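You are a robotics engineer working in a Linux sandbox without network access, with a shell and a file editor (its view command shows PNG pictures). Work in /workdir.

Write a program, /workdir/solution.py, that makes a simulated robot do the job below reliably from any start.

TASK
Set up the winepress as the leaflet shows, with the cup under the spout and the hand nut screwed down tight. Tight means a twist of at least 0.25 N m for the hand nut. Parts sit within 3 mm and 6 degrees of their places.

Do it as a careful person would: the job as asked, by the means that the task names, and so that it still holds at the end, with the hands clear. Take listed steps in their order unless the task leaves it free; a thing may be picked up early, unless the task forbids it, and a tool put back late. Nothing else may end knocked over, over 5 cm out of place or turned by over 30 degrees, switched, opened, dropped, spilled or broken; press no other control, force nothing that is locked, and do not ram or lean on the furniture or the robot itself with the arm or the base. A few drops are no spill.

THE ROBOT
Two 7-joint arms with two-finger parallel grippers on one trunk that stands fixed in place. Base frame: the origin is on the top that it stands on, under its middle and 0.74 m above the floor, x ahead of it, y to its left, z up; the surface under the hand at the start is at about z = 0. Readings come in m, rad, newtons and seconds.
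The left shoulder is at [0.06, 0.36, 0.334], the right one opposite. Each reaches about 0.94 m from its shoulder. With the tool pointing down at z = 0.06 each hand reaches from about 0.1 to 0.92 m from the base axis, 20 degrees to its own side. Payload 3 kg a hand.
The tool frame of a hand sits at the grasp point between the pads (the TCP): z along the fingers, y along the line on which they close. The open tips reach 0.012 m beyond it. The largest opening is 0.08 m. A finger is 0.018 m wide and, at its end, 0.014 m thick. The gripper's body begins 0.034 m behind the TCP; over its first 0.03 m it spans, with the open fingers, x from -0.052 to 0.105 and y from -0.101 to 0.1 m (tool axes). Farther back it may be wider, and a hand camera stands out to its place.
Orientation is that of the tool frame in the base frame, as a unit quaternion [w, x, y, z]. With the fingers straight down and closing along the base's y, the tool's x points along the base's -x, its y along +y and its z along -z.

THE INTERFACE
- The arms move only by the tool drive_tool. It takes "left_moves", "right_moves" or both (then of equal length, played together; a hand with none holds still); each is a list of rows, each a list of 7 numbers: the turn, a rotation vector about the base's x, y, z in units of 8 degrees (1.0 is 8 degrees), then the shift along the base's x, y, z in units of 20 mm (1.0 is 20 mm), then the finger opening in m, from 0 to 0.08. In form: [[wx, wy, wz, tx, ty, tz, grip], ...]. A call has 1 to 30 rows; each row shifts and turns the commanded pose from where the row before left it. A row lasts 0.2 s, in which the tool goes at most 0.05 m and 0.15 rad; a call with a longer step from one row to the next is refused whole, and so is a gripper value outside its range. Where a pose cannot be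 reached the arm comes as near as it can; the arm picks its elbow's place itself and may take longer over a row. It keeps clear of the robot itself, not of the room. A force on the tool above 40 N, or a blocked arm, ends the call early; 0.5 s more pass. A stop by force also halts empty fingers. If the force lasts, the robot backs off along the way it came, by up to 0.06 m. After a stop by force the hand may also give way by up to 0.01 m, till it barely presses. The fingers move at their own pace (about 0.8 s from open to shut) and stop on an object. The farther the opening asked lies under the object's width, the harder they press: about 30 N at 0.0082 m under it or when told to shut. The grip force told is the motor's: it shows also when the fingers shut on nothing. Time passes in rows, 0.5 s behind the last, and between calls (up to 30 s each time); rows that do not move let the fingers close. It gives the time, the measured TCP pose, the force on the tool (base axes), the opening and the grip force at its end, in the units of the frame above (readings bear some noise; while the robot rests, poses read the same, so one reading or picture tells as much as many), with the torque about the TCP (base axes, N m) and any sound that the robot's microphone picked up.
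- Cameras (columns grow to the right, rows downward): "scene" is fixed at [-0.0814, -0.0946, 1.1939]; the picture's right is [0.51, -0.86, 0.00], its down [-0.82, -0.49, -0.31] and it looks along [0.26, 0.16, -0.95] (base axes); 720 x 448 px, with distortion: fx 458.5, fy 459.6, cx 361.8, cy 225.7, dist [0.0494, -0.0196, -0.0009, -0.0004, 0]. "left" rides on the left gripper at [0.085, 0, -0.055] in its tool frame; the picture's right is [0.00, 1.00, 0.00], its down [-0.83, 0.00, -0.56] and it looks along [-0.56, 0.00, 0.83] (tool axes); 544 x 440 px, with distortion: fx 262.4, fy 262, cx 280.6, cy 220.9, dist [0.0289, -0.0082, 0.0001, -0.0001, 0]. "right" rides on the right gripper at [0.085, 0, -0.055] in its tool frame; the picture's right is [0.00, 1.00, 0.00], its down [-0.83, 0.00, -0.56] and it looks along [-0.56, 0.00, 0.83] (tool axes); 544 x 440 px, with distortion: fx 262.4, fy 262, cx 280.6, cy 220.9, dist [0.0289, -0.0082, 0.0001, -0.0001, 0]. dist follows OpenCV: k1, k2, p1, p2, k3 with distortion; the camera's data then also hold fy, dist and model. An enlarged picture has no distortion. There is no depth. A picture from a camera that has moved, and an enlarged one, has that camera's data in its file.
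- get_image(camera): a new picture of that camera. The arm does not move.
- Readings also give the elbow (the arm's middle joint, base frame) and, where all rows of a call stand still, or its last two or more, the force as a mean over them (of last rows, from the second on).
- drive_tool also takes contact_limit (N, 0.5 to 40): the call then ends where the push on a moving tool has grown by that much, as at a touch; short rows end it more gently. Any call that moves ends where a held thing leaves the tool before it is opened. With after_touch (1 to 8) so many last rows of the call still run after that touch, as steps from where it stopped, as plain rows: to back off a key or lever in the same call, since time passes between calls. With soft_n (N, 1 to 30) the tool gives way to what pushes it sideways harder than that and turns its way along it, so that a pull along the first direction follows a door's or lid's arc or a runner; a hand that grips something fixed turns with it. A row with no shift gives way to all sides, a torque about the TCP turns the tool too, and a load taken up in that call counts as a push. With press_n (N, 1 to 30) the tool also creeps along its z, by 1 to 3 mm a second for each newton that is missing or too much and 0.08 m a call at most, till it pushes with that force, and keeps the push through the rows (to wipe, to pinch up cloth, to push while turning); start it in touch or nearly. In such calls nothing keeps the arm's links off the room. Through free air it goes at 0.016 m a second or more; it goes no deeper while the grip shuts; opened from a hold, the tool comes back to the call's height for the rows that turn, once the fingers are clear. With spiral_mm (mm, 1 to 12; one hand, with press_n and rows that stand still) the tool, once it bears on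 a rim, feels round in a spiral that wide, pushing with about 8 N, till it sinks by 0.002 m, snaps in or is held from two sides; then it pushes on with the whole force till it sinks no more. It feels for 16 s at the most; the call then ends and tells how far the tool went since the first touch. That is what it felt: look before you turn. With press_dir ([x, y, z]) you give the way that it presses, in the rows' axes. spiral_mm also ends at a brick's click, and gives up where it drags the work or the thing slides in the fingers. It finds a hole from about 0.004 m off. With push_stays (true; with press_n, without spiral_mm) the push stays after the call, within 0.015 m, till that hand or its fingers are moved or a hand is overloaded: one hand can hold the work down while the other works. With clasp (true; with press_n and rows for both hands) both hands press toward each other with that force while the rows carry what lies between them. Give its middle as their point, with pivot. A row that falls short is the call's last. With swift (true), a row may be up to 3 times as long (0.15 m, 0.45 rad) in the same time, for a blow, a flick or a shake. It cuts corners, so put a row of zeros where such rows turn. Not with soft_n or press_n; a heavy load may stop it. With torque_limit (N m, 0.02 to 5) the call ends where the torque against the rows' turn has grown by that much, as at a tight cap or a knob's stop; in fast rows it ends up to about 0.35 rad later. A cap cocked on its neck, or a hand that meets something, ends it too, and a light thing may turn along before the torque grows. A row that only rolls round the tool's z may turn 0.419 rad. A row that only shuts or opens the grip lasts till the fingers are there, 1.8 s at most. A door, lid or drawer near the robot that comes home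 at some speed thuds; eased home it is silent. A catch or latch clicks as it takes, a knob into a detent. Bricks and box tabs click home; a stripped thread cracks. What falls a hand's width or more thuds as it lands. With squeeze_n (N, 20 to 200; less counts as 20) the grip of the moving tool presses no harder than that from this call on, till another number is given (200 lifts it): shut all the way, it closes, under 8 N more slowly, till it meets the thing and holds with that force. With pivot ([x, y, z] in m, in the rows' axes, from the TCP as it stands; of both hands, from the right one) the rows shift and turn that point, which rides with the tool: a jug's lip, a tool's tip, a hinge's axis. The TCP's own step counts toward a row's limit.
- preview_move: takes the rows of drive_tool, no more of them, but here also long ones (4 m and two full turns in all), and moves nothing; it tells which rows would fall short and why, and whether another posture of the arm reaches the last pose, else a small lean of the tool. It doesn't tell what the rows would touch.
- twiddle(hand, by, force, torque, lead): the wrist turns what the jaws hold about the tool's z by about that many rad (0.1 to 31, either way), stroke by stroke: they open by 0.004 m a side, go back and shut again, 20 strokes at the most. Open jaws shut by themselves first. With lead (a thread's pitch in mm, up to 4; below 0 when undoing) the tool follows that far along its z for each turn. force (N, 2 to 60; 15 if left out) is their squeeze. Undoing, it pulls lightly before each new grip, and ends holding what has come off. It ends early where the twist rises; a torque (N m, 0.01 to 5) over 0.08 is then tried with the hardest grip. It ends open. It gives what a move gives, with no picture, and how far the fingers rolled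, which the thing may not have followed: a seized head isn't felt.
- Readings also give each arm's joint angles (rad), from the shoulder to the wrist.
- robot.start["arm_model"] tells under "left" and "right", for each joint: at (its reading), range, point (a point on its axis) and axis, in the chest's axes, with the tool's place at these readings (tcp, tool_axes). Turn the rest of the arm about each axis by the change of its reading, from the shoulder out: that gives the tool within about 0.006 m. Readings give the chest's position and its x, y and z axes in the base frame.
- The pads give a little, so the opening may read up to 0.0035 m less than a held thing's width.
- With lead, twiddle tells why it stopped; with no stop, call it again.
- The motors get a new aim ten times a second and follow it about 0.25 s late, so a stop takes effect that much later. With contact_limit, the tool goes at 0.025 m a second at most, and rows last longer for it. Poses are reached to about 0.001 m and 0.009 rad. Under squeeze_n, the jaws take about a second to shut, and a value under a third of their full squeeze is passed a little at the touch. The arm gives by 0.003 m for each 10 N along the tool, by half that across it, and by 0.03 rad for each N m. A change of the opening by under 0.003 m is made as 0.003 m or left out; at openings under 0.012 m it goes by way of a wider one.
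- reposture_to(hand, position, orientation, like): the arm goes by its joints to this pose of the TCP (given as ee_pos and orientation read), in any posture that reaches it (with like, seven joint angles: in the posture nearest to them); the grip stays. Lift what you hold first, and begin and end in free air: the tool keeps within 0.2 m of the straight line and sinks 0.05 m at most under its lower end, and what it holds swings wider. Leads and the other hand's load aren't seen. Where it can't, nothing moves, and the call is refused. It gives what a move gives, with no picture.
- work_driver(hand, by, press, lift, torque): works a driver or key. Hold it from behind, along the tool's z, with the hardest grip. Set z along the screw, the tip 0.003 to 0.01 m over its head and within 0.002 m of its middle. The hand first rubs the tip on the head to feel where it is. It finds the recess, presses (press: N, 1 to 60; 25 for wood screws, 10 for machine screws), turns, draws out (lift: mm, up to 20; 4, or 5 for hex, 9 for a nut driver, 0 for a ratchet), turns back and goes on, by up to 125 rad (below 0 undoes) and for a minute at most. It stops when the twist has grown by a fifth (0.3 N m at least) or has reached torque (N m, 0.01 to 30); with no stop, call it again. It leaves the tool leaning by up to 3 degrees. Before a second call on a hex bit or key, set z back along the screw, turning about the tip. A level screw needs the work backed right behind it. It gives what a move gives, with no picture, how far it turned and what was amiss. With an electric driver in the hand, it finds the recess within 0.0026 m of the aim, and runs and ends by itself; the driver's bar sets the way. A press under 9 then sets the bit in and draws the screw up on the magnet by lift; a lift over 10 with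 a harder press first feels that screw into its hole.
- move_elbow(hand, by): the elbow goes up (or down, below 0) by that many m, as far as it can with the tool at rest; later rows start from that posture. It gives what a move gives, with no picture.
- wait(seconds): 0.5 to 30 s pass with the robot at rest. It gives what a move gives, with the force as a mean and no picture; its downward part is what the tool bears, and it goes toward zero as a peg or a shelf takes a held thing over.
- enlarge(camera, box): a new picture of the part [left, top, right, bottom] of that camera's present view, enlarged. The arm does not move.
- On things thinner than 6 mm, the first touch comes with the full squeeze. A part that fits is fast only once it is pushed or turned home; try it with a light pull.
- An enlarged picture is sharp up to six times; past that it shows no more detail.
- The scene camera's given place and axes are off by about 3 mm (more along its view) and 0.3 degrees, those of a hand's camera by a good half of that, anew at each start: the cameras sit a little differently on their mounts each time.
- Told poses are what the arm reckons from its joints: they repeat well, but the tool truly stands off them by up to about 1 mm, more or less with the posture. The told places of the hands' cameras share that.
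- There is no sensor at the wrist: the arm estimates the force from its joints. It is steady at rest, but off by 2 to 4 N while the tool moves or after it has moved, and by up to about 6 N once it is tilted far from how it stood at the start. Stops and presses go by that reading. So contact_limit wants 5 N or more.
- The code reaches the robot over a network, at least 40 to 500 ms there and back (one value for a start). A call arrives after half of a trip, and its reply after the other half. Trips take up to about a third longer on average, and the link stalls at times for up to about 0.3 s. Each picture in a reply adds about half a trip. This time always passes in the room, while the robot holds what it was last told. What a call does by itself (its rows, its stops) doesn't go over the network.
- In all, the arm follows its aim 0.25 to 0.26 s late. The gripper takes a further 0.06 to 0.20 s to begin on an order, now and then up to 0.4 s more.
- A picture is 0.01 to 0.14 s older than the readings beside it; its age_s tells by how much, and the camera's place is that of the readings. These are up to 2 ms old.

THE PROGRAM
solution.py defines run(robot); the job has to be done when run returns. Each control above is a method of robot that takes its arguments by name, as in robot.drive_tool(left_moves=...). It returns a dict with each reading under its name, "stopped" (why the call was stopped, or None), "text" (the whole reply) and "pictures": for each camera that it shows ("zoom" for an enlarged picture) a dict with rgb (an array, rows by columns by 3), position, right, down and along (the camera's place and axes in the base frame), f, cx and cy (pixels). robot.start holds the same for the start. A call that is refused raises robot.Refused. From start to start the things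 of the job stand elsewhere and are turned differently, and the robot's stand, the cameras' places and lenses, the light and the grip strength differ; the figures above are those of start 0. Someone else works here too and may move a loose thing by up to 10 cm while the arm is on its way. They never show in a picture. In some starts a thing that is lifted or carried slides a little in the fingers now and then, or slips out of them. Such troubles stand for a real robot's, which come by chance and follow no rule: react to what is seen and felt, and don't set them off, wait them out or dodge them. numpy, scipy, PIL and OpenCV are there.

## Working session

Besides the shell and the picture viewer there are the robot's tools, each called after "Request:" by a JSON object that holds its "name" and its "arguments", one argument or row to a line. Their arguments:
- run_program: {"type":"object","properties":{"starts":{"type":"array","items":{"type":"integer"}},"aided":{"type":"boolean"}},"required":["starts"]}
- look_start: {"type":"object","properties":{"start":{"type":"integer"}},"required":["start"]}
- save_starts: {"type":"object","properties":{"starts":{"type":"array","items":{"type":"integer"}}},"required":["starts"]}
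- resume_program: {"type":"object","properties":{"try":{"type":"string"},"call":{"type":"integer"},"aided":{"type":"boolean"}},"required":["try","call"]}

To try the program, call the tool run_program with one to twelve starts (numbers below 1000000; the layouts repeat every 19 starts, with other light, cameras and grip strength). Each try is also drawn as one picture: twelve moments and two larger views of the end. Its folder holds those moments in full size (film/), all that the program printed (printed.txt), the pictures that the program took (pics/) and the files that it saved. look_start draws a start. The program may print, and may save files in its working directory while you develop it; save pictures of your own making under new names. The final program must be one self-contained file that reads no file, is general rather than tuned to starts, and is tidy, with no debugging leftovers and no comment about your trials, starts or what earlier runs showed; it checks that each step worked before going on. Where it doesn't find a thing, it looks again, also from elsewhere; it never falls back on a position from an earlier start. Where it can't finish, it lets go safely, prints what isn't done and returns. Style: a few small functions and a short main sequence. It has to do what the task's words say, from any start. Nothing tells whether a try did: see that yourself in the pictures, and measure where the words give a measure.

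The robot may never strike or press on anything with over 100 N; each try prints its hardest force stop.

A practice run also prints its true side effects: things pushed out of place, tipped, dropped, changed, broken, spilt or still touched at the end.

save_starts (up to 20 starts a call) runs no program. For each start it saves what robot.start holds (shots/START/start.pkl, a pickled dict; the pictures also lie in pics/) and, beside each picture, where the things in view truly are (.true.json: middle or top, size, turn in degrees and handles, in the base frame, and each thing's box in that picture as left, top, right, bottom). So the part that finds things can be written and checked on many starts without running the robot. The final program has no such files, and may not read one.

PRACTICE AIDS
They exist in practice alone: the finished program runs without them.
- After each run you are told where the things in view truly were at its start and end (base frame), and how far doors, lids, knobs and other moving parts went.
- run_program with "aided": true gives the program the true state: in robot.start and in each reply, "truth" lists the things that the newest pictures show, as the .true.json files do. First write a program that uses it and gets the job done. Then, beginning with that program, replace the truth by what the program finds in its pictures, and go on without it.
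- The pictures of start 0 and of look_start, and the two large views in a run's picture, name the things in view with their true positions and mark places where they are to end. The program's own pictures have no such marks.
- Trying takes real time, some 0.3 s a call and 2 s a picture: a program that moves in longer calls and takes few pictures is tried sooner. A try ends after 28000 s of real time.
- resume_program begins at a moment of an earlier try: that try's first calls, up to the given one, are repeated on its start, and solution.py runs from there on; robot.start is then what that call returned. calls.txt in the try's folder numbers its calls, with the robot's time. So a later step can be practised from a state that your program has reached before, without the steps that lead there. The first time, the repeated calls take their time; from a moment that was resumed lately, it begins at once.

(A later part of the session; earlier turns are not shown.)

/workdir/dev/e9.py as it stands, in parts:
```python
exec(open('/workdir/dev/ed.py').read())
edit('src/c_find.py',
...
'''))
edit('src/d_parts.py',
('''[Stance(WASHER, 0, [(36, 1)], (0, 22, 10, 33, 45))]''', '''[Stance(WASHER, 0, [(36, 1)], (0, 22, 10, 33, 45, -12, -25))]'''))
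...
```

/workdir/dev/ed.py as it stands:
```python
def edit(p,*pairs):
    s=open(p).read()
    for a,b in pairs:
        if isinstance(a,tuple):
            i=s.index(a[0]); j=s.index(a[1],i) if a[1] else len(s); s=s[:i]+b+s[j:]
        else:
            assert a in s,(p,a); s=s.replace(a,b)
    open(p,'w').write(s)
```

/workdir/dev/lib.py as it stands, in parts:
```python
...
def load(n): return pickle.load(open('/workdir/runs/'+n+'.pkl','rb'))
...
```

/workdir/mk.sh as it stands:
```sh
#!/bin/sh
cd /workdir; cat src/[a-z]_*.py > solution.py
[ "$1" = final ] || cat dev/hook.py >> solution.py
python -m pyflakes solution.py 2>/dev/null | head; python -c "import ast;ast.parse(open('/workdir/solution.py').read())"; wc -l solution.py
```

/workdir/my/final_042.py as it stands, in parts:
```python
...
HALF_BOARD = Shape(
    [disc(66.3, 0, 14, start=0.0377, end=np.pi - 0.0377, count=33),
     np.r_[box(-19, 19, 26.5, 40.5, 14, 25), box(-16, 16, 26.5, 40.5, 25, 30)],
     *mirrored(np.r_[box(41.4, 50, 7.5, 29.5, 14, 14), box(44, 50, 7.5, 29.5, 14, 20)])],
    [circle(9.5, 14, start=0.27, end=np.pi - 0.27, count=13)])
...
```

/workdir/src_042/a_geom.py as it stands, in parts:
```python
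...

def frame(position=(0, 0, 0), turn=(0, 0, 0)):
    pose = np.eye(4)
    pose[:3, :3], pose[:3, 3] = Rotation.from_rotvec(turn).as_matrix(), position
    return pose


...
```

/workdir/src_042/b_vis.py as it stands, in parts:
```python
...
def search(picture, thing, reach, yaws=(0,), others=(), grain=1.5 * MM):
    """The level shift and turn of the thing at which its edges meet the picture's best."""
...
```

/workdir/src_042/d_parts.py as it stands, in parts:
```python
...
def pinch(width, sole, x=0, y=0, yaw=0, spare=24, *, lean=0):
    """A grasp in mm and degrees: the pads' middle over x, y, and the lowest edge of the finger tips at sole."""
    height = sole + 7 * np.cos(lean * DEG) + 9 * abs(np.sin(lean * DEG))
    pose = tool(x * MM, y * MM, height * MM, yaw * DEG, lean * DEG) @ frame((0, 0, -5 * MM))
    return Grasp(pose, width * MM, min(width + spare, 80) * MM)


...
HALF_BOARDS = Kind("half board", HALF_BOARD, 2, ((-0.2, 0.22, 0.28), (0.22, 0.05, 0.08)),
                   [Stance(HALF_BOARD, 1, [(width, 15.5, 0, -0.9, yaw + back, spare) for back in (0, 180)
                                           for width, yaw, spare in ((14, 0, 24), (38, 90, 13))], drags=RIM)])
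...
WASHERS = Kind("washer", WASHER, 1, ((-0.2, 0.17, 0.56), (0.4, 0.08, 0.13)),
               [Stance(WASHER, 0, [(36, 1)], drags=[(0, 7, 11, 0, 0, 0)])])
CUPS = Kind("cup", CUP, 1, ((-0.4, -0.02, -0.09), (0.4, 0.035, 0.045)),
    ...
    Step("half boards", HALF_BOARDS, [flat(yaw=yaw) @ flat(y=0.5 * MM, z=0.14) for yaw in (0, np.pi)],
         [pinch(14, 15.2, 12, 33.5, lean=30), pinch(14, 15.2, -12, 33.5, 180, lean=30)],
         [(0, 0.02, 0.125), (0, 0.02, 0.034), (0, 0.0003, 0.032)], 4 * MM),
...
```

```bash
cd /workdir; head -c 300 solution.py; echo; cp solution.py my/probe.py; cp my/final_042.py solution.py; md5sum solution.py runs/042_start159/solution.py; export OMP_NUM_THREADS=1; python - <<'E'
from PIL import Image
ims=[Image.open(f'/workdir/runs/042_start159/pics/{n}_zoom.png').convert('RGB') for n in ('172','181','224','230')]
w,h=max(i.width for i in ims),max(i.height for i in ims)
s=Image.new('RGB',(2*w,2*h))
for k,i in enumerate(ims): s.paste(i,((k%2)*w,(k//2)*h))
s.thumbnail((1300,1100)); s.save('/workdir/my/stops159.png'); print(s.size)
E
grep -c "force on the tool passed" runs/0[23]*_start*/log.txt | grep -v ":0"
```

```text
def run(robot):
    for line in robot.start["text"].split("\n"):
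        if line and not line.startswith(("chest", "right_", "right j")):
            print(line[:260])

078e36c2c36a3f3eda02e84f4590756d  solution.py
078e36c2c36a3f3eda02e84f4590756d  runs/042_start159/solution.py
(1088, 884)
runs/035_start0/log.txt:1
runs/035_start2/log.txt:1
runs/035_start6/log.txt:3
```

View /workdir/my/stops159.png

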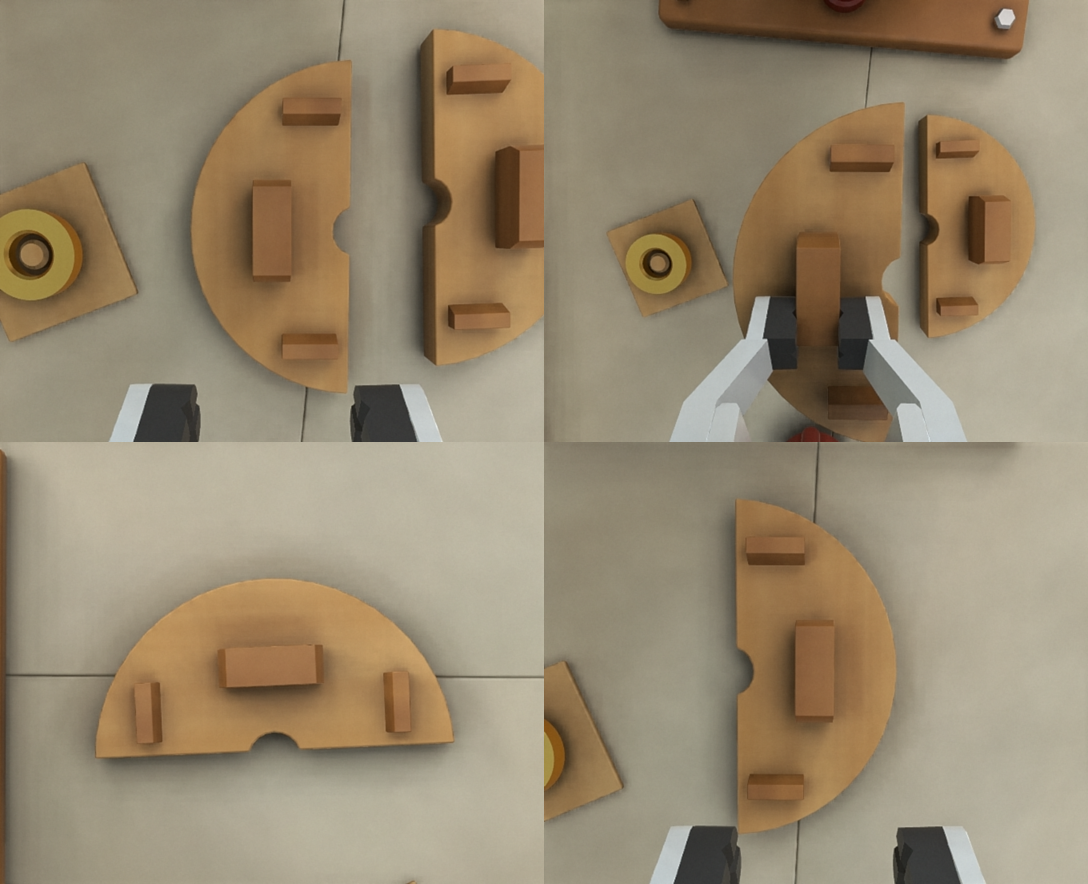

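```bash
cd /workdir; cp my/final_042.py solution.py; cat >> solution.py <<'E'


_full = run
def run(robot):
    if robot.start["t"] < 1:
        return _full(robot)
    for line in robot.start["text"].split("\n"):
        if line.startswith(("t:", "left_ee", "left_contact", "left_grip", "stop")):
            print(line[:260])
E
```

```text
(no output)
```

Request:
{"name": "resume_program", "arguments": {
  "try": "runs/042_start159",
  "call": 143
}}

```text
start 159: the program ran to its end; ended at 313 s after 0 calls; force stops 1, the hardest at 40 N; side effects: gp board1 is still touched; picture: runs/047_start159/film.png
truly, at the start (base frame, m): half board middle [0.302, 0.367, 0.015], turned 97.0 degrees; notched block middle [0.234, 0.004, 0.013], turned 94.0 degrees; notched block middle [0.229, -0.23, 0.013], turned -92.0 degrees; half board middle [0.397, 0.388, 0.015], turned -85.0 degrees; notched block middle [0.606, 0.018, 0.013], turned -151.0 degrees; notched block middle [0.372, -0.178, 0.013], turned 32.0 degrees; pressure plate middle [0.618, 0.191, 0.011], turned 103.0 degrees; thick washer middle [0.492, 0.406, 0.012], turned -64.0 degrees; enamel cup middle [0.541, -0.166, 0.02], turned 113.0 degrees; hand nut middle [0.387, 0.532, 0.012], turned -142.0 degrees; leaflet middle [0.672, 0.493, 0.133], turned -86.0 degrees
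truly, at the end (base frame, m): half board middle [0.302, 0.367, 0.015], turned 97.0 degrees; notched block middle [0.234, 0.004, 0.013], turned 94.0 degrees; notched block middle [0.229, -0.23, 0.013], turned -92.0 degrees; half board middle [0.397, 0.388, 0.015], turned -85.0 degrees; notched block middle [0.606, 0.018, 0.013], turned -151.0 degrees; notched block middle [0.372, -0.178, 0.013], turned 32.0 degrees; pressure plate middle [0.618, 0.191, 0.011], turned 103.0 degrees; thick washer middle [0.492, 0.406, 0.012], turned -64.0 degrees; enamel cup middle [0.394, 0.003, 0.032], turned 65.0 degrees; hand nut middle [0.387, 0.532, 0.012], turned -142.0 degrees; peg rest middle [0.492, 0.406, 0.007], turned -64.0 degrees; leaflet middle [0.672, 0.493, 0.133], turned -86.0 degrees
t: 312.8
left_ee_pos: [0.394, 0.404, 0.0292]
left_contact_force: [-0.7, 0.4, -1.5]
left_grip_width: 0.0375
stops so far: 1, the hardest at 40 N
stopped in row 6 (left hand): the force on the tool passed its limit at 40 N (the readings are from after the stop); the commanded pose is now the measured one
```

```bash
cd /workdir; cp solution.py my/probe2.py; cp my/final_042.py solution.py; md5sum solution.py; grep -h -A8 "> pick" runs/03[489]_start*/log.txt | grep -A5 "straddle HALF_BOARD" | grep "drive_tool" | grep -v " g0 " | awk '{print}' | cut -c1-215 | grep -E "STOP" | head -20; echo; grep -h -c "straddle HALF_BOARD" runs/03[489]_start*/log.txt | paste -sd+ | bc
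```

```text
078e36c2c36a3f3eda02e84f4590756d  solution.py
bash: bc: command not found
```

```bash
cd /workdir; export OMP_NUM_THREADS=1; cat > dev/t82.py <<'E'
import glob,re,numpy as np,collections
out=collections.defaultdict(list)
for f in sorted(glob.glob('runs/0[23][0-9]_start*/log.txt')):
    if f[5:8] not in('022','028','031','034','038','039'): continue
    L=open(f).read().split('\n'); kind=None
    for i,l in enumerate(L):
        m=re.search(r'fit (?:straddle|pick) (\w+) ([\d.]+) \[([^\]]*)\]',l)
        if m: kind=m.group(1); zs=float(m.group(3).split()[2]); last=None; stops=0; continue
        if kind and 'drive_tool' in l:
            m=re.search(r'drive_tool \[[^\]]*\] g(\d+) \[([^\]]*)\]',l)
            if m.group(1)=='0':
                if last is not None: out[kind].append((last[2],abs(last[4]),abs(last[3]),stops,f[5:-8],zs))
                kind=None
            else: last=np.array(m.group(2).split(),float); stops+='STOP' in l
        elif kind and ('!' in l): kind=None
h=[x for x in out['HALF_BOARD'] if 28<x[1]<32 and x[0]<36]
z=np.array([x[0] for x in h]); print(len(z),'z pct',np.percentile(z,[0,5,25,50,75,95,100]).round(2),'touch stops',[(x[0],x[4]) for x in h if x[3]])
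for k in out:
    print(k,len(out[k]),'with touch stops',sum(x[3]>0 for x in out[k]),[(x[0],x[4]) for x in out[k] if x[3]][:8])
E
python dev/t82.py; grep -h "look_at_load HALF\| load \[" runs/039_start148/log.txt | sed -n 1,1p | cut -c1-200; python - <<'E'
import glob,re,numpy as np
rows=[]
for f in sorted(glob.glob('/workdir/runs/03[489]_start*/log.txt')):
    k=None
    for l in open(f):
        m=re.search(r'fit look_at_load (\w+)',l)
        if m:k=m.group(1)
        m=re.search(r' load \[([^\]]*)\]',l)
        if m and k=='HALF_BOARD': rows.append(np.array(m.group(1).split(),float))
r=np.array(rows); print(len(r)); print('pitch in hand pct',np.percentile(np.abs(r[:,4]),[0,5,25,50,75,95,100]).round(1))
E
```

```text
101 z pct [29.  29.7 29.9 30.2 30.4 30.7 31.2] touch stops [(np.float64(30.3), '028_start121'), (np.float64(30.0), '034_start139')]
CUP 49 with touch stops 0 []
HALF_BOARD 125 with touch stops 2 [(np.float64(30.3), '028_start121'), (np.float64(30.0), '034_start139')]
BLOCK 209 with touch stops 1 [(np.float64(201.2), '028_start117')]
PLATE 49 with touch stops 0 []
WASHER 51 with touch stops 1 [(np.float64(19.8), '028_start121')]
NUT 53 with touch stops 0 []
  63  101.9     load [ -18.6    0.    24.  -180.    44.8 -180. ] 
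270
pitch in hand pct [ 0.   0.4 30.  30.2 30.4 34.2 39. ]
```

```bash
cd /workdir; export OMP_NUM_THREADS=1 OPENBLAS_NUM_THREADS=1; python - <<'E'
exec(open('/workdir/dev/ed.py').read())
edit('src/d_parts.py',('pinch(14, 15.2, 12, 33.5, lean=30), pinch(14, 15.2, -12, 33.5, 180, lean=30)','pinch(14, 16, 12, 33.5, lean=30), pinch(14, 16, -12, 33.5, 180, lean=30)'),
 ('(width, 15.5, 0, -0.9,','(width, 16, 0, -0.9,'),('[(36, 1)]','[(36, 1.5)]'))
E
./mk.sh final; python dev/lint.py; diff my/final_042.py solution.py; cp solution.py my/final_048.py; md5sum solution.py
```

```text
1730 solution.py
unused top-level: []
unused methods: []
unused attrs: set()
long fit 30
long tighten 29
long lines: []
suspicious: []
617c617
<                    [Stance(HALF_BOARD, 1, [(width, 15.5, 0, -0.9, yaw + back, spare) for back in (0, 180)
---
>                    [Stance(HALF_BOARD, 1, [(width, 16, 0, -0.9, yaw + back, spare) for back in (0, 180)
624c624
<                [Stance(WASHER, 0, [(36, 1)], drags=[(0, 7, 11, 0, 0, 0)])])
---
>                [Stance(WASHER, 0, [(36, 1.5)], drags=[(0, 7, 11, 0, 0, 0)])])
652c652
<          [pinch(14, 15.2, 12, 33.5, lean=30), pinch(14, 15.2, -12, 33.5, 180, lean=30)],
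---
>          [pinch(14, 16, 12, 33.5, lean=30), pinch(14, 16, -12, 33.5, 180, lean=30)],
e33b49172322b130a6be0b0293969e01  solution.py
```

Request:
{"name": "run_program", "arguments": {
  "starts": [172,173,174,175,176,177,178,179,180,181,182,183]
}}

```text
start 172: the program ran to its end; ended at 786 s after 388 calls; force stops 0; side effects: none; picture: runs/048_start172/film.png
truly, at the start (base frame, m): half board middle [0.182, 0.037, 0.015], turned -97.0 degrees; notched block middle [0.312, -0.408, 0.013], turned -162.0 degrees; notched block middle [0.213, -0.184, 0.013], turned -61.0 degrees; half board middle [0.33, 0.336, 0.015], turned 113.0 degrees; notched block middle [0.616, -0.059, 0.013], turned 24.0 degrees; notched block middle [0.629, -0.194, 0.013], turned -62.0 degrees; pressure plate middle [0.632, 0.037, 0.011], turned 178.0 degrees; thick washer middle [0.487, 0.253, 0.012], turned -73.0 degrees; enamel cup middle [0.524, -0.304, 0.02], turned 173.0 degrees; hand nut middle [0.142, 0.181, 0.012], turned 160.0 degrees; leaflet middle [0.696, 0.315, 0.133], turned -88.0 degrees; peg rest middle [0.487, 0.253, 0.007], turned -73.0 degrees
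truly, at the end (base frame, m): half board middle [0.36, 0.051, 0.155], turned 90.0 degrees; notched block middle [0.425, 0.05, 0.185], turned -90.0 degrees; notched block middle [0.395, 0.02, 0.167], turned -180.0 degrees; half board middle [0.43, 0.051, 0.155], turned -91.0 degrees; notched block middle [0.366, 0.051, 0.185], turned -90.0 degrees; notched block middle [0.395, 0.08, 0.167], turned 0.0 degrees; pressure plate middle [0.396, 0.05, 0.208], turned -55.0 degrees; thick washer middle [0.394, 0.05, 0.222], turned 165.0 degrees; enamel cup middle [0.395, -0.097, 0.032], turned -93.0 degrees; hand nut middle [0.395, 0.05, 0.238], turned -119.0 degrees
hand nut: the hand nut is no longer where it was

start 173: the program ran to its end; ended at 891 s after 452 calls; force stops 0; side effects: none; picture: runs/048_start173/film.png
truly, at the start (base frame, m): half board middle [0.151, 0.161, 0.015], turned 175.0 degrees; notched block middle [0.191, -0.348, 0.013], turned 151.0 degrees; notched block middle [0.4, -0.218, 0.013], turned 44.0 degrees; half board middle [0.355, 0.531, 0.015], turned 151.0 degrees; notched block middle [0.173, -0.167, 0.013], turned 111.0 degrees; notched block middle [0.487, -0.383, 0.013], turned 59.0 degrees; pressure plate middle [0.421, 0.252, 0.011], turned -156.0 degrees; thick washer middle [0.464, 0.417, 0.012], turned -97.0 degrees; enamel cup middle [0.627, -0.038, 0.02], turned -131.0 degrees; hand nut middle [0.377, 0.406, 0.012], turned -113.0 degrees; leaflet middle [0.668, 0.317, 0.133], turned -88.0 degrees; peg rest middle [0.464, 0.417, 0.007], turned -97.0 degrees
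truly, at the end (base frame, m): half board middle [0.431, 0.05, 0.155], turned -90.0 degrees; notched block middle [0.426, 0.05, 0.185], turned -90.0 degrees; notched block middle [0.365, 0.05, 0.185], turned 90.0 degrees; half board middle [0.359, 0.05, 0.155], turned 90.0 degrees; notched block middle [0.395, 0.02, 0.167], turned 0.0 degrees; notched block middle [0.395, 0.08, 0.167], turned 0.0 degrees; pressure plate middle [0.396, 0.049, 0.208], turned 176.0 degrees; thick washer middle [0.396, 0.05, 0.222], turned -73.0 degrees; enamel cup middle [0.395, -0.096, 0.032], turned -135.0 degrees; hand nut middle [0.395, 0.05, 0.238], turned -180.0 degrees
pressure plate: the pressure plate slipped in the right hand and fell
pressure plate: the fingers did not close on the pressure plate
pressure plate: the pressure plate slipped in the right hand and fell

start 174: the program ran to its end; ended at 777 s after 384 calls; force stops 0; side effects: none; picture: runs/048_start174/film.png
truly, at the start (base frame, m): half board middle [0.362, 0.403, 0.015], turned -38.0 degrees; notched block middle [0.244, -0.389, 0.013], turned 38.0 degrees; half board middle [0.611, -0.093, 0.015], turned -149.0 degrees; notched block middle [0.193, -0.097, 0.013], turned 151.0 degrees; notched block middle [0.375, -0.332, 0.013], turned -91.0 degrees; pressure plate middle [0.375, 0.184, 0.011], turned 64.0 degrees; thick washer middle [0.487, 0.186, 0.012], turned -70.0 degrees; enamel cup middle [0.231, -0.227, 0.02], turned -5.0 degrees; hand nut middle [0.244, 0.075, 0.012], turned -166.0 degrees; leaflet middle [0.67, 0.245, 0.133], turned -85.0 degrees; peg rest middle [0.487, 0.186, 0.007], turned -70.0 degrees
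truly, at the end (base frame, m): half board middle [0.43, -0.05, 0.155], turned -90.0 degrees; notched block middle [0.365, -0.05, 0.185], turned -90.0 degrees; notched block middle [0.395, -0.08, 0.167], turned 0.0 degrees; half board middle [0.361, -0.05, 0.155], turned 90.0 degrees; notched block middle [0.395, -0.02, 0.167], turned 180.0 degrees; notched block middle [0.425, -0.05, 0.185], turned -90.0 degrees; pressure plate middle [0.395, -0.051, 0.208], turned -39.0 degrees; thick washer middle [0.395, -0.051, 0.222], turned -151.0 degrees; enamel cup middle [0.395, -0.196, 0.032], turned -74.0 degrees; hand nut middle [0.395, -0.05, 0.238], turned -178.0 degrees

start 175: the program ran to its end; ended at 798 s after 435 calls; force stops 0; side effects: none; picture: runs/048_start175/film.png
truly, at the start (base frame, m): half board middle [0.159, 0.178, 0.015], turned -73.0 degrees; notched block middle [0.217, 0.067, 0.013], turned -13.0 degrees; notched block middle [0.291, -0.279, 0.013], turned -92.0 degrees; half board middle [0.334, 0.548, 0.015], turned 125.0 degrees; notched block middle [0.336, -0.152, 0.013], turned -118.0 degrees; notched block middle [0.465, -0.23, 0.013], turned 108.0 degrees; pressure plate middle [0.582, 0.156, 0.011], turned -11.0 degrees; thick washer middle [0.495, 0.453, 0.012], turned -78.0 degrees; enamel cup middle [0.637, -0.15, 0.02], turned 122.0 degrees
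truly, at the end (base frame, m): half board middle [0.431, 0.151, 0.155], turned -89.0 degrees; notched block middle [0.395, 0.18, 0.167], turned -180.0 degrees; notched block middle [0.425, 0.15, 0.185], turned 90.0 degrees; half board middle [0.36, 0.15, 0.155], turned 90.0 degrees; notched block middle [0.365, 0.15, 0.185], turned -90.0 degrees; notched block middle [0.395, 0.12, 0.167], turned -179.0 degrees; pressure plate middle [0.395, 0.149, 0.208], turned 79.0 degrees; thick washer middle [0.395, 0.15, 0.222], turned -59.0 degrees; enamel cup middle [0.396, 0.003, 0.032], turned -162.0 degrees; hand nut middle [0.395, 0.15, 0.238], turned -6.0 degrees
hand nut: the fingers did not close on the hand nut
hand nut: the hand nut slipped in the right hand and fell

start 176: the program ran to its end; ended at 770 s after 384 calls; force stops 0; side effects: none; picture: runs/048_start176/film.png
truly, at the start (base frame, m): half board middle [0.387, 0.395, 0.015], turned 150.0 degrees; notched block middle [0.129, 0.125, 0.013], turned -83.0 degrees; notched block middle [0.33, -0.341, 0.013], turned 66.0 degrees; half board middle [0.485, 0.222, 0.015], turned -165.0 degrees; notched block middle [0.074, -0.123, 0.013], turned -30.0 degrees; notched block middle [0.199, -0.23, 0.013], turned 54.0 degrees; pressure plate middle [0.418, -0.127, 0.011], turned 107.0 degrees; thick washer middle [0.584, 0.155, 0.012], turned -166.0 degrees; enamel cup middle [0.328, -0.219, 0.02], turned -168.0 degrees; hand nut middle [0.698, 0.278, 0.012], turned 22.0 degrees; leaflet middle [0.749, 0.083, 0.133], turned -137.0 degrees; peg rest middle [0.584, 0.155, 0.007], turned -166.0 degrees
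truly, at the end (base frame, m): half board middle [0.34, 0.014, 0.155], turned -135.0 degrees; notched block middle [0.336, 0.06, 0.167], turned -45.0 degrees; notched block middle [0.294, 0.061, 0.185], turned -135.0 degrees; half board middle [0.29, 0.064, 0.155], turned 45.0 degrees; notched block middle [0.336, 0.018, 0.185], turned 45.0 degrees; notched block middle [0.294, 0.018, 0.167], turned -45.0 degrees; pressure plate middle [0.315, 0.039, 0.208], turned 106.0 degrees; thick washer middle [0.315, 0.039, 0.222], turned 171.0 degrees; enamel cup middle [0.211, -0.066, 0.032], turned 77.0 degrees; hand nut middle [0.315, 0.039, 0.238], turned 19.0 degrees

start 177: the program ran to its end; ended at 813 s after 429 calls; force stops 0; side effects: none; picture: runs/048_start177/film.png
truly, at the start (base frame, m): half board middle [0.195, 0.288, 0.015], turned -73.0 degrees; notched block middle [0.177, -0.029, 0.013], turned -114.0 degrees; notched block middle [0.2, -0.203, 0.013], turned 167.0 degrees; half board middle [0.361, 0.28, 0.015], turned -69.0 degrees; notched block middle [0.557, -0.009, 0.013], turned -97.0 degrees; notched block middle [0.532, -0.279, 0.013], turned -135.0 degrees; pressure plate middle [0.528, 0.245, 0.011], turned -90.0 degrees; thick washer middle [0.548, 0.335, 0.012], turned -90.0 degrees; enamel cup middle [0.619, -0.161, 0.02], turned -20.0 degrees; hand nut middle [0.374, 0.528, 0.012], turned 58.0 degrees; leaflet middle [0.707, 0.319, 0.133], turned -91.0 degrees; peg rest middle [0.548, 0.335, 0.007], turned -90.0 degrees
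truly, at the end (base frame, m): half board middle [0.431, 0.05, 0.155], turned -90.0 degrees; notched block middle [0.366, 0.05, 0.185], turned -90.0 degrees; notched block middle [0.395, 0.021, 0.167], turned 0.0 degrees; half board middle [0.36, 0.05, 0.155], turned 89.0 degrees; notched block middle [0.426, 0.05, 0.185], turned -90.0 degrees; notched block middle [0.395, 0.08, 0.167], turned 179.0 degrees; pressure plate middle [0.395, 0.05, 0.208], turned 83.0 degrees; thick washer middle [0.396, 0.049, 0.222], turned -98.0 degrees; enamel cup middle [0.395, -0.097, 0.032], turned -127.0 degrees; hand nut middle [0.395, 0.05, 0.238], turned 2.0 degrees
cup under the spout: the cup slipped in the left hand and fell
upper blocks: the fingers did not close on the block

start 178: the program ran to its end; ended at 690 s after 383 calls; force stops 0; side effects: none; picture: runs/048_start178/film.png
truly, at the start (base frame, m): half board middle [0.302, 0.367, 0.015], turned 97.0 degrees; notched block middle [0.234, 0.004, 0.013], turned 94.0 degrees; notched block middle [0.229, -0.23, 0.013], turned -92.0 degrees; half board middle [0.397, 0.388, 0.015], turned -85.0 degrees; notched block middle [0.606, 0.018, 0.013], turned -151.0 degrees; notched block middle [0.372, -0.178, 0.013], turned 32.0 degrees; pressure plate middle [0.618, 0.191, 0.011], turned 103.0 degrees; thick washer middle [0.492, 0.406, 0.012], turned -64.0 degrees; enamel cup middle [0.541, -0.166, 0.02], turned 113.0 degrees; hand nut middle [0.387, 0.532, 0.012], turned -142.0 degrees; peg rest middle [0.492, 0.406, 0.007], turned -64.0 degrees; leaflet middle [0.672, 0.493, 0.133], turned -86.0 degrees
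truly, at the end (base frame, m): half board middle [0.43, 0.151, 0.155], turned -91.0 degrees; notched block middle [0.425, 0.15, 0.185], turned 90.0 degrees; notched block middle [0.365, 0.15, 0.185], turned 90.0 degrees; half board middle [0.36, 0.15, 0.155], turned 90.0 degrees; notched block middle [0.395, 0.18, 0.167], turned -179.0 degrees; notched block middle [0.395, 0.12, 0.167], turned -180.0 degrees; pressure plate middle [0.394, 0.149, 0.208], turned 128.0 degrees; thick washer middle [0.395, 0.15, 0.222], turned 14.0 degrees; enamel cup middle [0.395, 0.004, 0.032], turned -179.0 degrees; hand nut middle [0.395, 0.15, 0.238], turned 113.0 degrees

start 179: the program ran to its end; ended at 821 s after 453 calls; force stops 0; side effects: none; picture: runs/048_start179/film.png
truly, at the start (base frame, m): half board middle [0.226, 0.254, 0.015], turned 137.0 degrees; notched block middle [0.211, -0.115, 0.013], turned -174.0 degrees; notched block middle [0.385, -0.221, 0.013], turned -42.0 degrees; half board middle [0.316, 0.546, 0.015], turned 175.0 degrees; notched block middle [0.592, -0.032, 0.013], turned -83.0 degrees; notched block middle [0.108, -0.143, 0.013], turned 76.0 degrees; pressure plate middle [0.494, 0.264, 0.011], turned -93.0 degrees; thick washer middle [0.444, 0.373, 0.012], turned -93.0 degrees; enamel cup middle [0.643, -0.196, 0.02], turned 51.0 degrees; hand nut middle [0.332, 0.4, 0.012], turned -32.0 degrees; peg rest middle [0.444, 0.373, 0.007], turned -93.0 degrees; leaflet middle [0.672, 0.444, 0.133], turned -88.0 degrees
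truly, at the end (base frame, m): half board middle [0.431, 0.05, 0.155], turned -90.0 degrees; notched block middle [0.426, 0.05, 0.185], turned -90.0 degrees; notched block middle [0.395, 0.02, 0.167], turned 0.0 degrees; half board middle [0.36, 0.05, 0.155], turned 90.0 degrees; notched block middle [0.366, 0.05, 0.185], turned -90.0 degrees; notched block middle [0.395, 0.08, 0.167], turned 0.0 degrees; pressure plate middle [0.395, 0.05, 0.208], turned 73.0 degrees; thick washer middle [0.395, 0.05, 0.222], turned 108.0 degrees; enamel cup middle [0.395, -0.096, 0.032], turned 147.0 degrees; hand nut middle [0.395, 0.05, 0.238], turned 59.0 degrees
cup under the spout: the cup slipped in the left hand and fell
lower blocks: the block slipped in the left hand and fell

start 180: the program ran to its end; ended at 842 s after 387 calls; force stops 0; side effects: none; picture: runs/048_start180/film.png
truly, at the start (base frame, m): half board middle [0.268, 0.339, 0.015], turned -22.0 degrees; notched block middle [0.554, -0.051, 0.013], turned 95.0 degrees; notched block middle [0.219, -0.229, 0.013], turned -81.0 degrees; half board middle [0.399, 0.261, 0.015], turned -97.0 degrees; notched block middle [0.363, -0.224, 0.013], turned 111.0 degrees; notched block middle [0.607, -0.26, 0.013], turned -18.0 degrees; pressure plate middle [0.643, 0.085, 0.011], turned -105.0 degrees; thick washer middle [0.494, 0.405, 0.012], turned -121.0 degrees; enamel cup middle [0.162, -0.102, 0.02], turned -67.0 degrees; hand nut middle [0.373, 0.446, 0.012], turned -31.0 degrees; leaflet middle [0.699, 0.388, 0.133], turned -89.0 degrees; peg rest middle [0.494, 0.405, 0.007], turned -121.0 degrees
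truly, at the end (base frame, m): half board middle [0.361, 0.05, 0.155], turned 90.0 degrees; notched block middle [0.365, 0.05, 0.185], turned 90.0 degrees; notched block middle [0.426, 0.05, 0.185], turned 90.0 degrees; half board middle [0.429, 0.05, 0.155], turned -90.0 degrees; notched block middle [0.396, 0.02, 0.167], turned 180.0 degrees; notched block middle [0.395, 0.08, 0.167], turned 0.0 degrees; pressure plate middle [0.394, 0.05, 0.208], turned -111.0 degrees; thick washer middle [0.395, 0.049, 0.222], turned -63.0 degrees; enamel cup middle [0.396, -0.096, 0.032], turned -56.0 degrees; hand nut middle [0.395, 0.05, 0.238], turned -118.0 degrees
cup under the spout: the cup slid to the finger tips and was put down

start 181: the program ran to its end; ended at 1007 s after 456 calls; force stops 0; side effects: none; picture: runs/048_start181/film.png
truly, at the start (base frame, m): half board middle [0.226, 0.026, 0.015], turned -87.0 degrees; notched block middle [0.252, -0.11, 0.013], turned -107.0 degrees; half board middle [0.325, 0.298, 0.015], turned -59.0 degrees; notched block middle [0.542, -0.229, 0.013], turned 44.0 degrees; notched block middle [0.419, -0.344, 0.013], turned -3.0 degrees; pressure plate middle [0.334, 0.451, 0.011], turned -145.0 degrees; thick washer middle [0.436, 0.295, 0.012], turned -98.0 degrees; enamel cup middle [0.382, -0.257, 0.02], turned 104.0 degrees
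truly, at the end (base frame, m): half board middle [0.431, 0.05, 0.155], turned -90.0 degrees; notched block middle [0.425, 0.05, 0.185], turned -90.0 degrees; notched block middle [0.365, 0.05, 0.185], turned 90.0 degrees; half board middle [0.36, 0.05, 0.155], turned 90.0 degrees; notched block middle [0.395, 0.02, 0.167], turned 0.0 degrees; notched block middle [0.395, 0.08, 0.167], turned 0.0 degrees; pressure plate middle [0.395, 0.05, 0.208], turned 7.0 degrees; thick washer middle [0.396, 0.051, 0.222], turned 124.0 degrees; enamel cup middle [0.395, -0.097, 0.032], turned 23.0 degrees; hand nut middle [0.395, 0.05, 0.238], turned -64.0 degrees
cup under the spout: the cup slipped in the left hand and fell
half boards: the half board slipped in the right hand and fell

start 182: the program ran to its end; ended at 781 s after 395 calls; force stops 0; side effects: none; picture: runs/048_start182/film.png
truly, at the start (base frame, m): half board middle [0.111, 0.201, 0.015], turned 86.0 degrees; notched block middle [0.244, -0.047, 0.013], turned 48.0 degrees; notched block middle [0.28, -0.476, 0.013], turned 58.0 degrees; half board middle [0.283, 0.192, 0.015], turned -111.0 degrees; notched block middle [0.335, -0.394, 0.013], turned -3.0 degrees; notched block middle [0.17, -0.161, 0.013], turned 87.0 degrees; pressure plate middle [0.52, 0.166, 0.011], turned -81.0 degrees; thick washer middle [0.407, 0.263, 0.012], turned -94.0 degrees; enamel cup middle [0.374, -0.304, 0.02], turned 61.0 degrees; hand nut middle [0.41, 0.449, 0.012], turned 68.0 degrees; leaflet middle [0.687, 0.271, 0.133], turned -90.0 degrees
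truly, at the end (base frame, m): half board middle [0.361, -0.05, 0.155], turned 90.0 degrees; notched block middle [0.365, -0.05, 0.185], turned 90.0 degrees; notched block middle [0.425, -0.05, 0.185], turned -90.0 degrees; half board middle [0.431, -0.05, 0.155], turned -90.0 degrees; notched block middle [0.395, -0.02, 0.167], turned 0.0 degrees; notched block middle [0.395, -0.08, 0.167], turned 180.0 degrees; pressure plate middle [0.395, -0.05, 0.208], turned -123.0 degrees; thick washer middle [0.395, -0.05, 0.222], turned -101.0 degrees; enamel cup middle [0.395, -0.196, 0.032], turned 36.0 degrees; hand nut middle [0.395, -0.05, 0.238], turned -8.0 degrees
half boards: the fingers did not close on the half board

start 183: the program ran to its end; ended at 870 s after 492 calls; force stops 0; side effects: none; picture: runs/048_start183/film.png
truly, at the start (base frame, m): half board middle [0.181, 0.273, 0.015], turned 173.0 degrees; notched block middle [0.182, 0.097, 0.013], turned 92.0 degrees; notched block middle [0.239, -0.013, 0.013], turned -106.0 degrees; half board middle [0.359, 0.455, 0.015], turned -84.0 degrees; notched block middle [0.42, -0.269, 0.013], turned 91.0 degrees; notched block middle [0.403, -0.122, 0.013], turned -131.0 degrees; pressure plate middle [0.486, 0.583, 0.011], turned 136.0 degrees; thick washer middle [0.457, 0.395, 0.012], turned -102.0 degrees; enamel cup middle [0.186, -0.142, 0.02], turned 0.0 degrees; leaflet middle [0.673, 0.406, 0.133], turned -94.0 degrees; peg rest middle [0.457, 0.395, 0.007], turned -102.0 degrees
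truly, at the end (base frame, m): half board middle [0.431, 0.151, 0.155], turned -90.0 degrees; notched block middle [0.365, 0.15, 0.185], turned 90.0 degrees; notched block middle [0.396, 0.12, 0.167], turned 0.0 degrees; half board middle [0.36, 0.15, 0.155], turned 90.0 degrees; notched block middle [0.395, 0.18, 0.167], turned -180.0 degrees; notched block middle [0.425, 0.15, 0.185], turned -90.0 degrees; pressure plate middle [0.394, 0.149, 0.208], turned 106.0 degrees; thick washer middle [0.395, 0.15, 0.222], turned 38.0 degrees; enamel cup middle [0.395, 0.004, 0.032], turned -61.0 degrees; hand nut middle [0.395, 0.15, 0.238], turned 53.0 degrees
upper blocks: the block slipped in the left hand and fell
upper blocks: the block slipped in the left hand and fell
pressure plate: the pressure plate slipped in the left hand and fell
```

```bash
cd /workdir; export OMP_NUM_THREADS=1; md5sum solution.py my/final_048.py runs/048_start183/solution.py; python dev/lint.py
python - <<'E'
import numpy as np
# end poses reported for run 048: spindle (x, y, yaw), cup, boards, lower blocks, upper blocks, plate, washer (mm, degrees)
R={172:((395,50,-90),(395,-97),[(360,51,90),(430,51,-91)],[(395,20,-180),(395,80,0)],[(425,50,-90),(366,51,-90)],(396,50),(394,50)),
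173:((395,50,-90),(395,-96),[(431,50,-90),(359,50,90)],[(395,20,0),(395,80,0)],[(426,50,-90),(365,50,90)],(396,49),(396,50)),
174:((395,-50,-90),(395,-196),[(430,-50,-90),(361,-50,90)],[(395,-80,0),(395,-20,180)],[(365,-50,-90),(425,-50,-90)],(395,-51),(395,-51)),
175:((395,150,-90),(396,3),[(431,151,-89),(360,150,90)],[(395,180,-180),(395,120,-179)],[(425,150,90),(365,150,-90)],(395,149),(395,150)),
176:((315,39,-135),(211,-66),[(340,14,-135),(290,64,45)],[(336,60,-45),(294,18,-45)],[(294,61,-135),(336,18,45)],(315,39),(315,39)),
177:((395,50,-90),(395,-97),[(431,50,-90),(360,50,89)],[(395,21,0),(395,80,179)],[(366,50,-90),(426,50,-90)],(395,50),(396,49)),
178:((395,150,-90),(395,4),[(430,151,-91),(360,150,90)],[(395,180,-179),(395,120,-180)],[(425,150,90),(365,150,90)],(394,149),(395,150)),
179:((395,50,-90),(395,-96),[(431,50,-90),(360,50,90)],[(395,20,0),(395,80,0)],[(426,50,-90),(366,50,-90)],(395,50),(395,50)),
180:((395,50,-90),(396,-96),[(361,50,90),(429,50,-90)],[(396,20,180),(395,80,0)],[(365,50,90),(426,50,90)],(394,50),(395,49)),
181:((395,50,-90),(395,-97),[(431,50,-90),(360,50,90)],[(395,20,0),(395,80,0)],[(425,50,-90),(365,50,90)],(395,50),(396,51)),
182:((395,-50,-90),(395,-196),[(361,-50,90),(431,-50,-90)],[(395,-20,0),(395,-80,180)],[(365,-50,90),(425,-50,-90)],(395,-50),(395,-50)),
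183:((395,150,-90),(395,4),[(431,151,-90),(360,150,90)],[(396,120,0),(395,180,-180)],[(365,150,90),(425,150,-90)],(394,149),(395,150))}
for s,(p,cup,bo,lo,up,pl,wa) in R.items():
    a=np.radians(p[2]); M=np.array([[np.cos(a),np.sin(a)],[-np.sin(a),np.cos(a)]]); L=lambda q:M@(np.array(q[:2])-p[:2])
    d=[np.linalg.norm(L(cup)-(146.4,0)),np.linalg.norm(L(pl)),np.linalg.norm(L(wa))]; t=[]
    for parts,at,y in((bo,(0,35),0),(lo,(30,0),90),(up,(0,30),0)):
        for q in parts: d.append(np.linalg.norm(np.abs(L(q))-at)); t.append(abs((q[2]-p[2]-y+90)%180-90))
    print(s,'worst %.1f mm %d deg'%(max(d),max(t)))
E
echo falls $(cat runs/048_start*/printed.txt | grep -c "and fell") in $(grep -l "and fell" runs/048_start*/printed.txt | wc -l) tries; echo missed grips $(cat runs/048_start*/printed.txt | grep -c "did not close"); echo not done $(cat runs/048_start*/printed.txt | grep -c "Not done")
python - <<'E'
import glob,re
from PIL import Image
C=[l.split() for l in open('/workdir/runs/048_start182/calls.txt')]
seq=[c[3][0] for c in C]; s=''.join(seq)
zoom=sorted(glob.glob('/workdir/runs/048_start182/pics/*_zoom.png')); idx=[i for i,c in enumerate(C) if c[3]=='enlarge']
for m in re.finditer('epdpdd{3,}',s): print(C[m.start()][:2],s[m.start():m.start()+22],zoom[idx.index(m.start())][-12:])
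E
```

```text
e33b49172322b130a6be0b0293969e01  solution.py
e33b49172322b130a6be0b0293969e01  my/final_048.py
e33b49172322b130a6be0b0293969e01  runs/048_start183/solution.py
unused top-level: []
unused methods: []
unused attrs: set()
long fit 30
long tighten 29
long lines: []
suspicious: []
172 worst 1.4 mm 1 deg
173 worst 1.4 mm 0 deg
174 worst 1.0 mm 0 deg
175 worst 1.4 mm 1 deg
176 worst 1.6 mm 0 deg
177 worst 1.4 mm 1 deg
178 worst 1.4 mm 1 deg
179 worst 1.0 mm 0 deg
180 worst 1.1 mm 0 deg
181 worst 1.4 mm 0 deg
182 worst 1.0 mm 0 deg
183 worst 1.4 mm 0 deg
falls 11 in 6 tries
missed grips 4
not done 0
['121', '192.6'] epdpdddddrrrrweedrrwep 146_zoom.png
```

View /workdir/runs/048_start182/film.png

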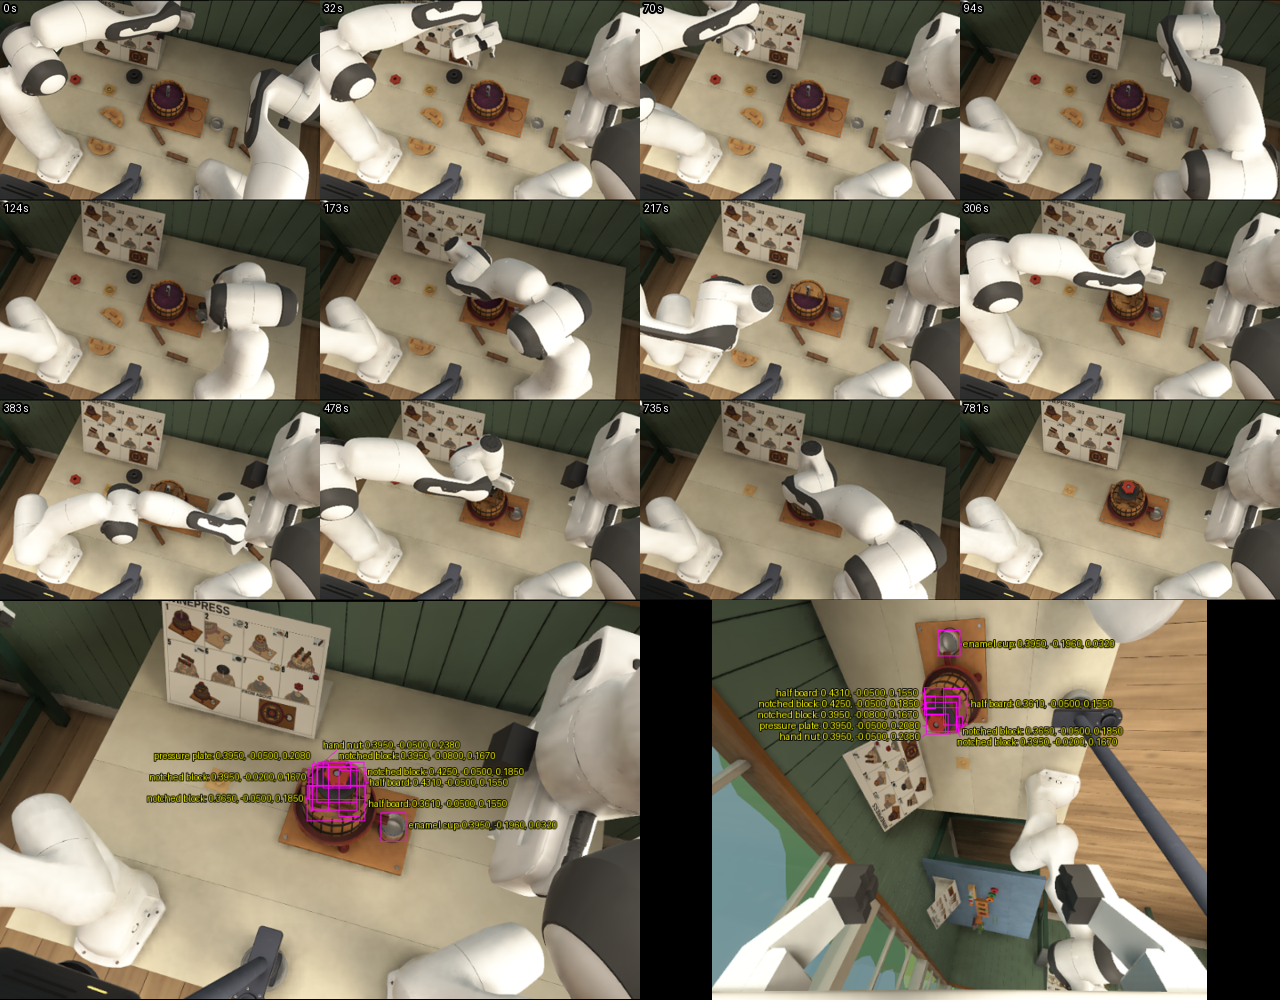

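```bash
cd /workdir; export OMP_NUM_THREADS=1; python - <<'E'
import glob,json,numpy as np,cv2
from PIL import Image
z=sorted(glob.glob('/workdir/runs/048_start182/pics/*_zoom.png')); i=[k for k,f in enumerate(z) if f.endswith('146_zoom.png')][0]
ims=[]
for f in (z[i],z[i+2],z[i+3]):
    d=json.load(open(f[:-3]+'json')); im=np.array(Image.open(f).convert('RGB'))
    X,Y=np.meshgrid(np.arange(0.0,0.26,0.0007),np.arange(0.33,0.07,-0.0007))
    P=np.dstack([X,Y,np.full(X.shape,0.014)])-d['position']
    w=P@d['along']; u=d['cx']+d['f']*(P@d['right'])/w; v=d['cy']+d['f']*(P@d['down'])/w
    o=cv2.remap(im,u.astype(np.float32),v.astype(np.float32),cv2.INTER_LINEAR)
    cv2.drawMarker(o,(int(0.111/0.0007),int((0.33-0.201)/0.0007)),(255,0,0),0,20,2); cv2.putText(o,f[-12:-9],(5,20),0,0.7,(0,255,255),2); ims.append(o)
Image.fromarray(np.hstack(ims)).save('/workdir/my/miss182.png')
E
md5sum solution.py
```

```text
e33b49172322b130a6be0b0293969e01  solution.py
```

View /workdir/my/miss182.png

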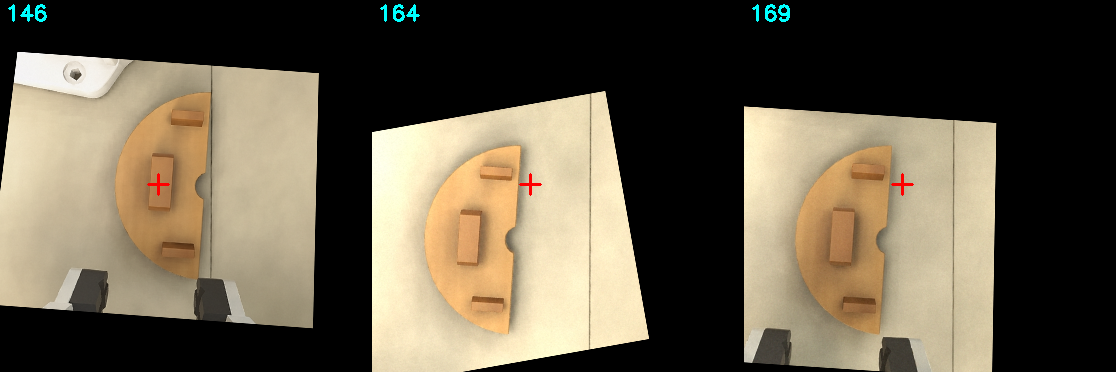

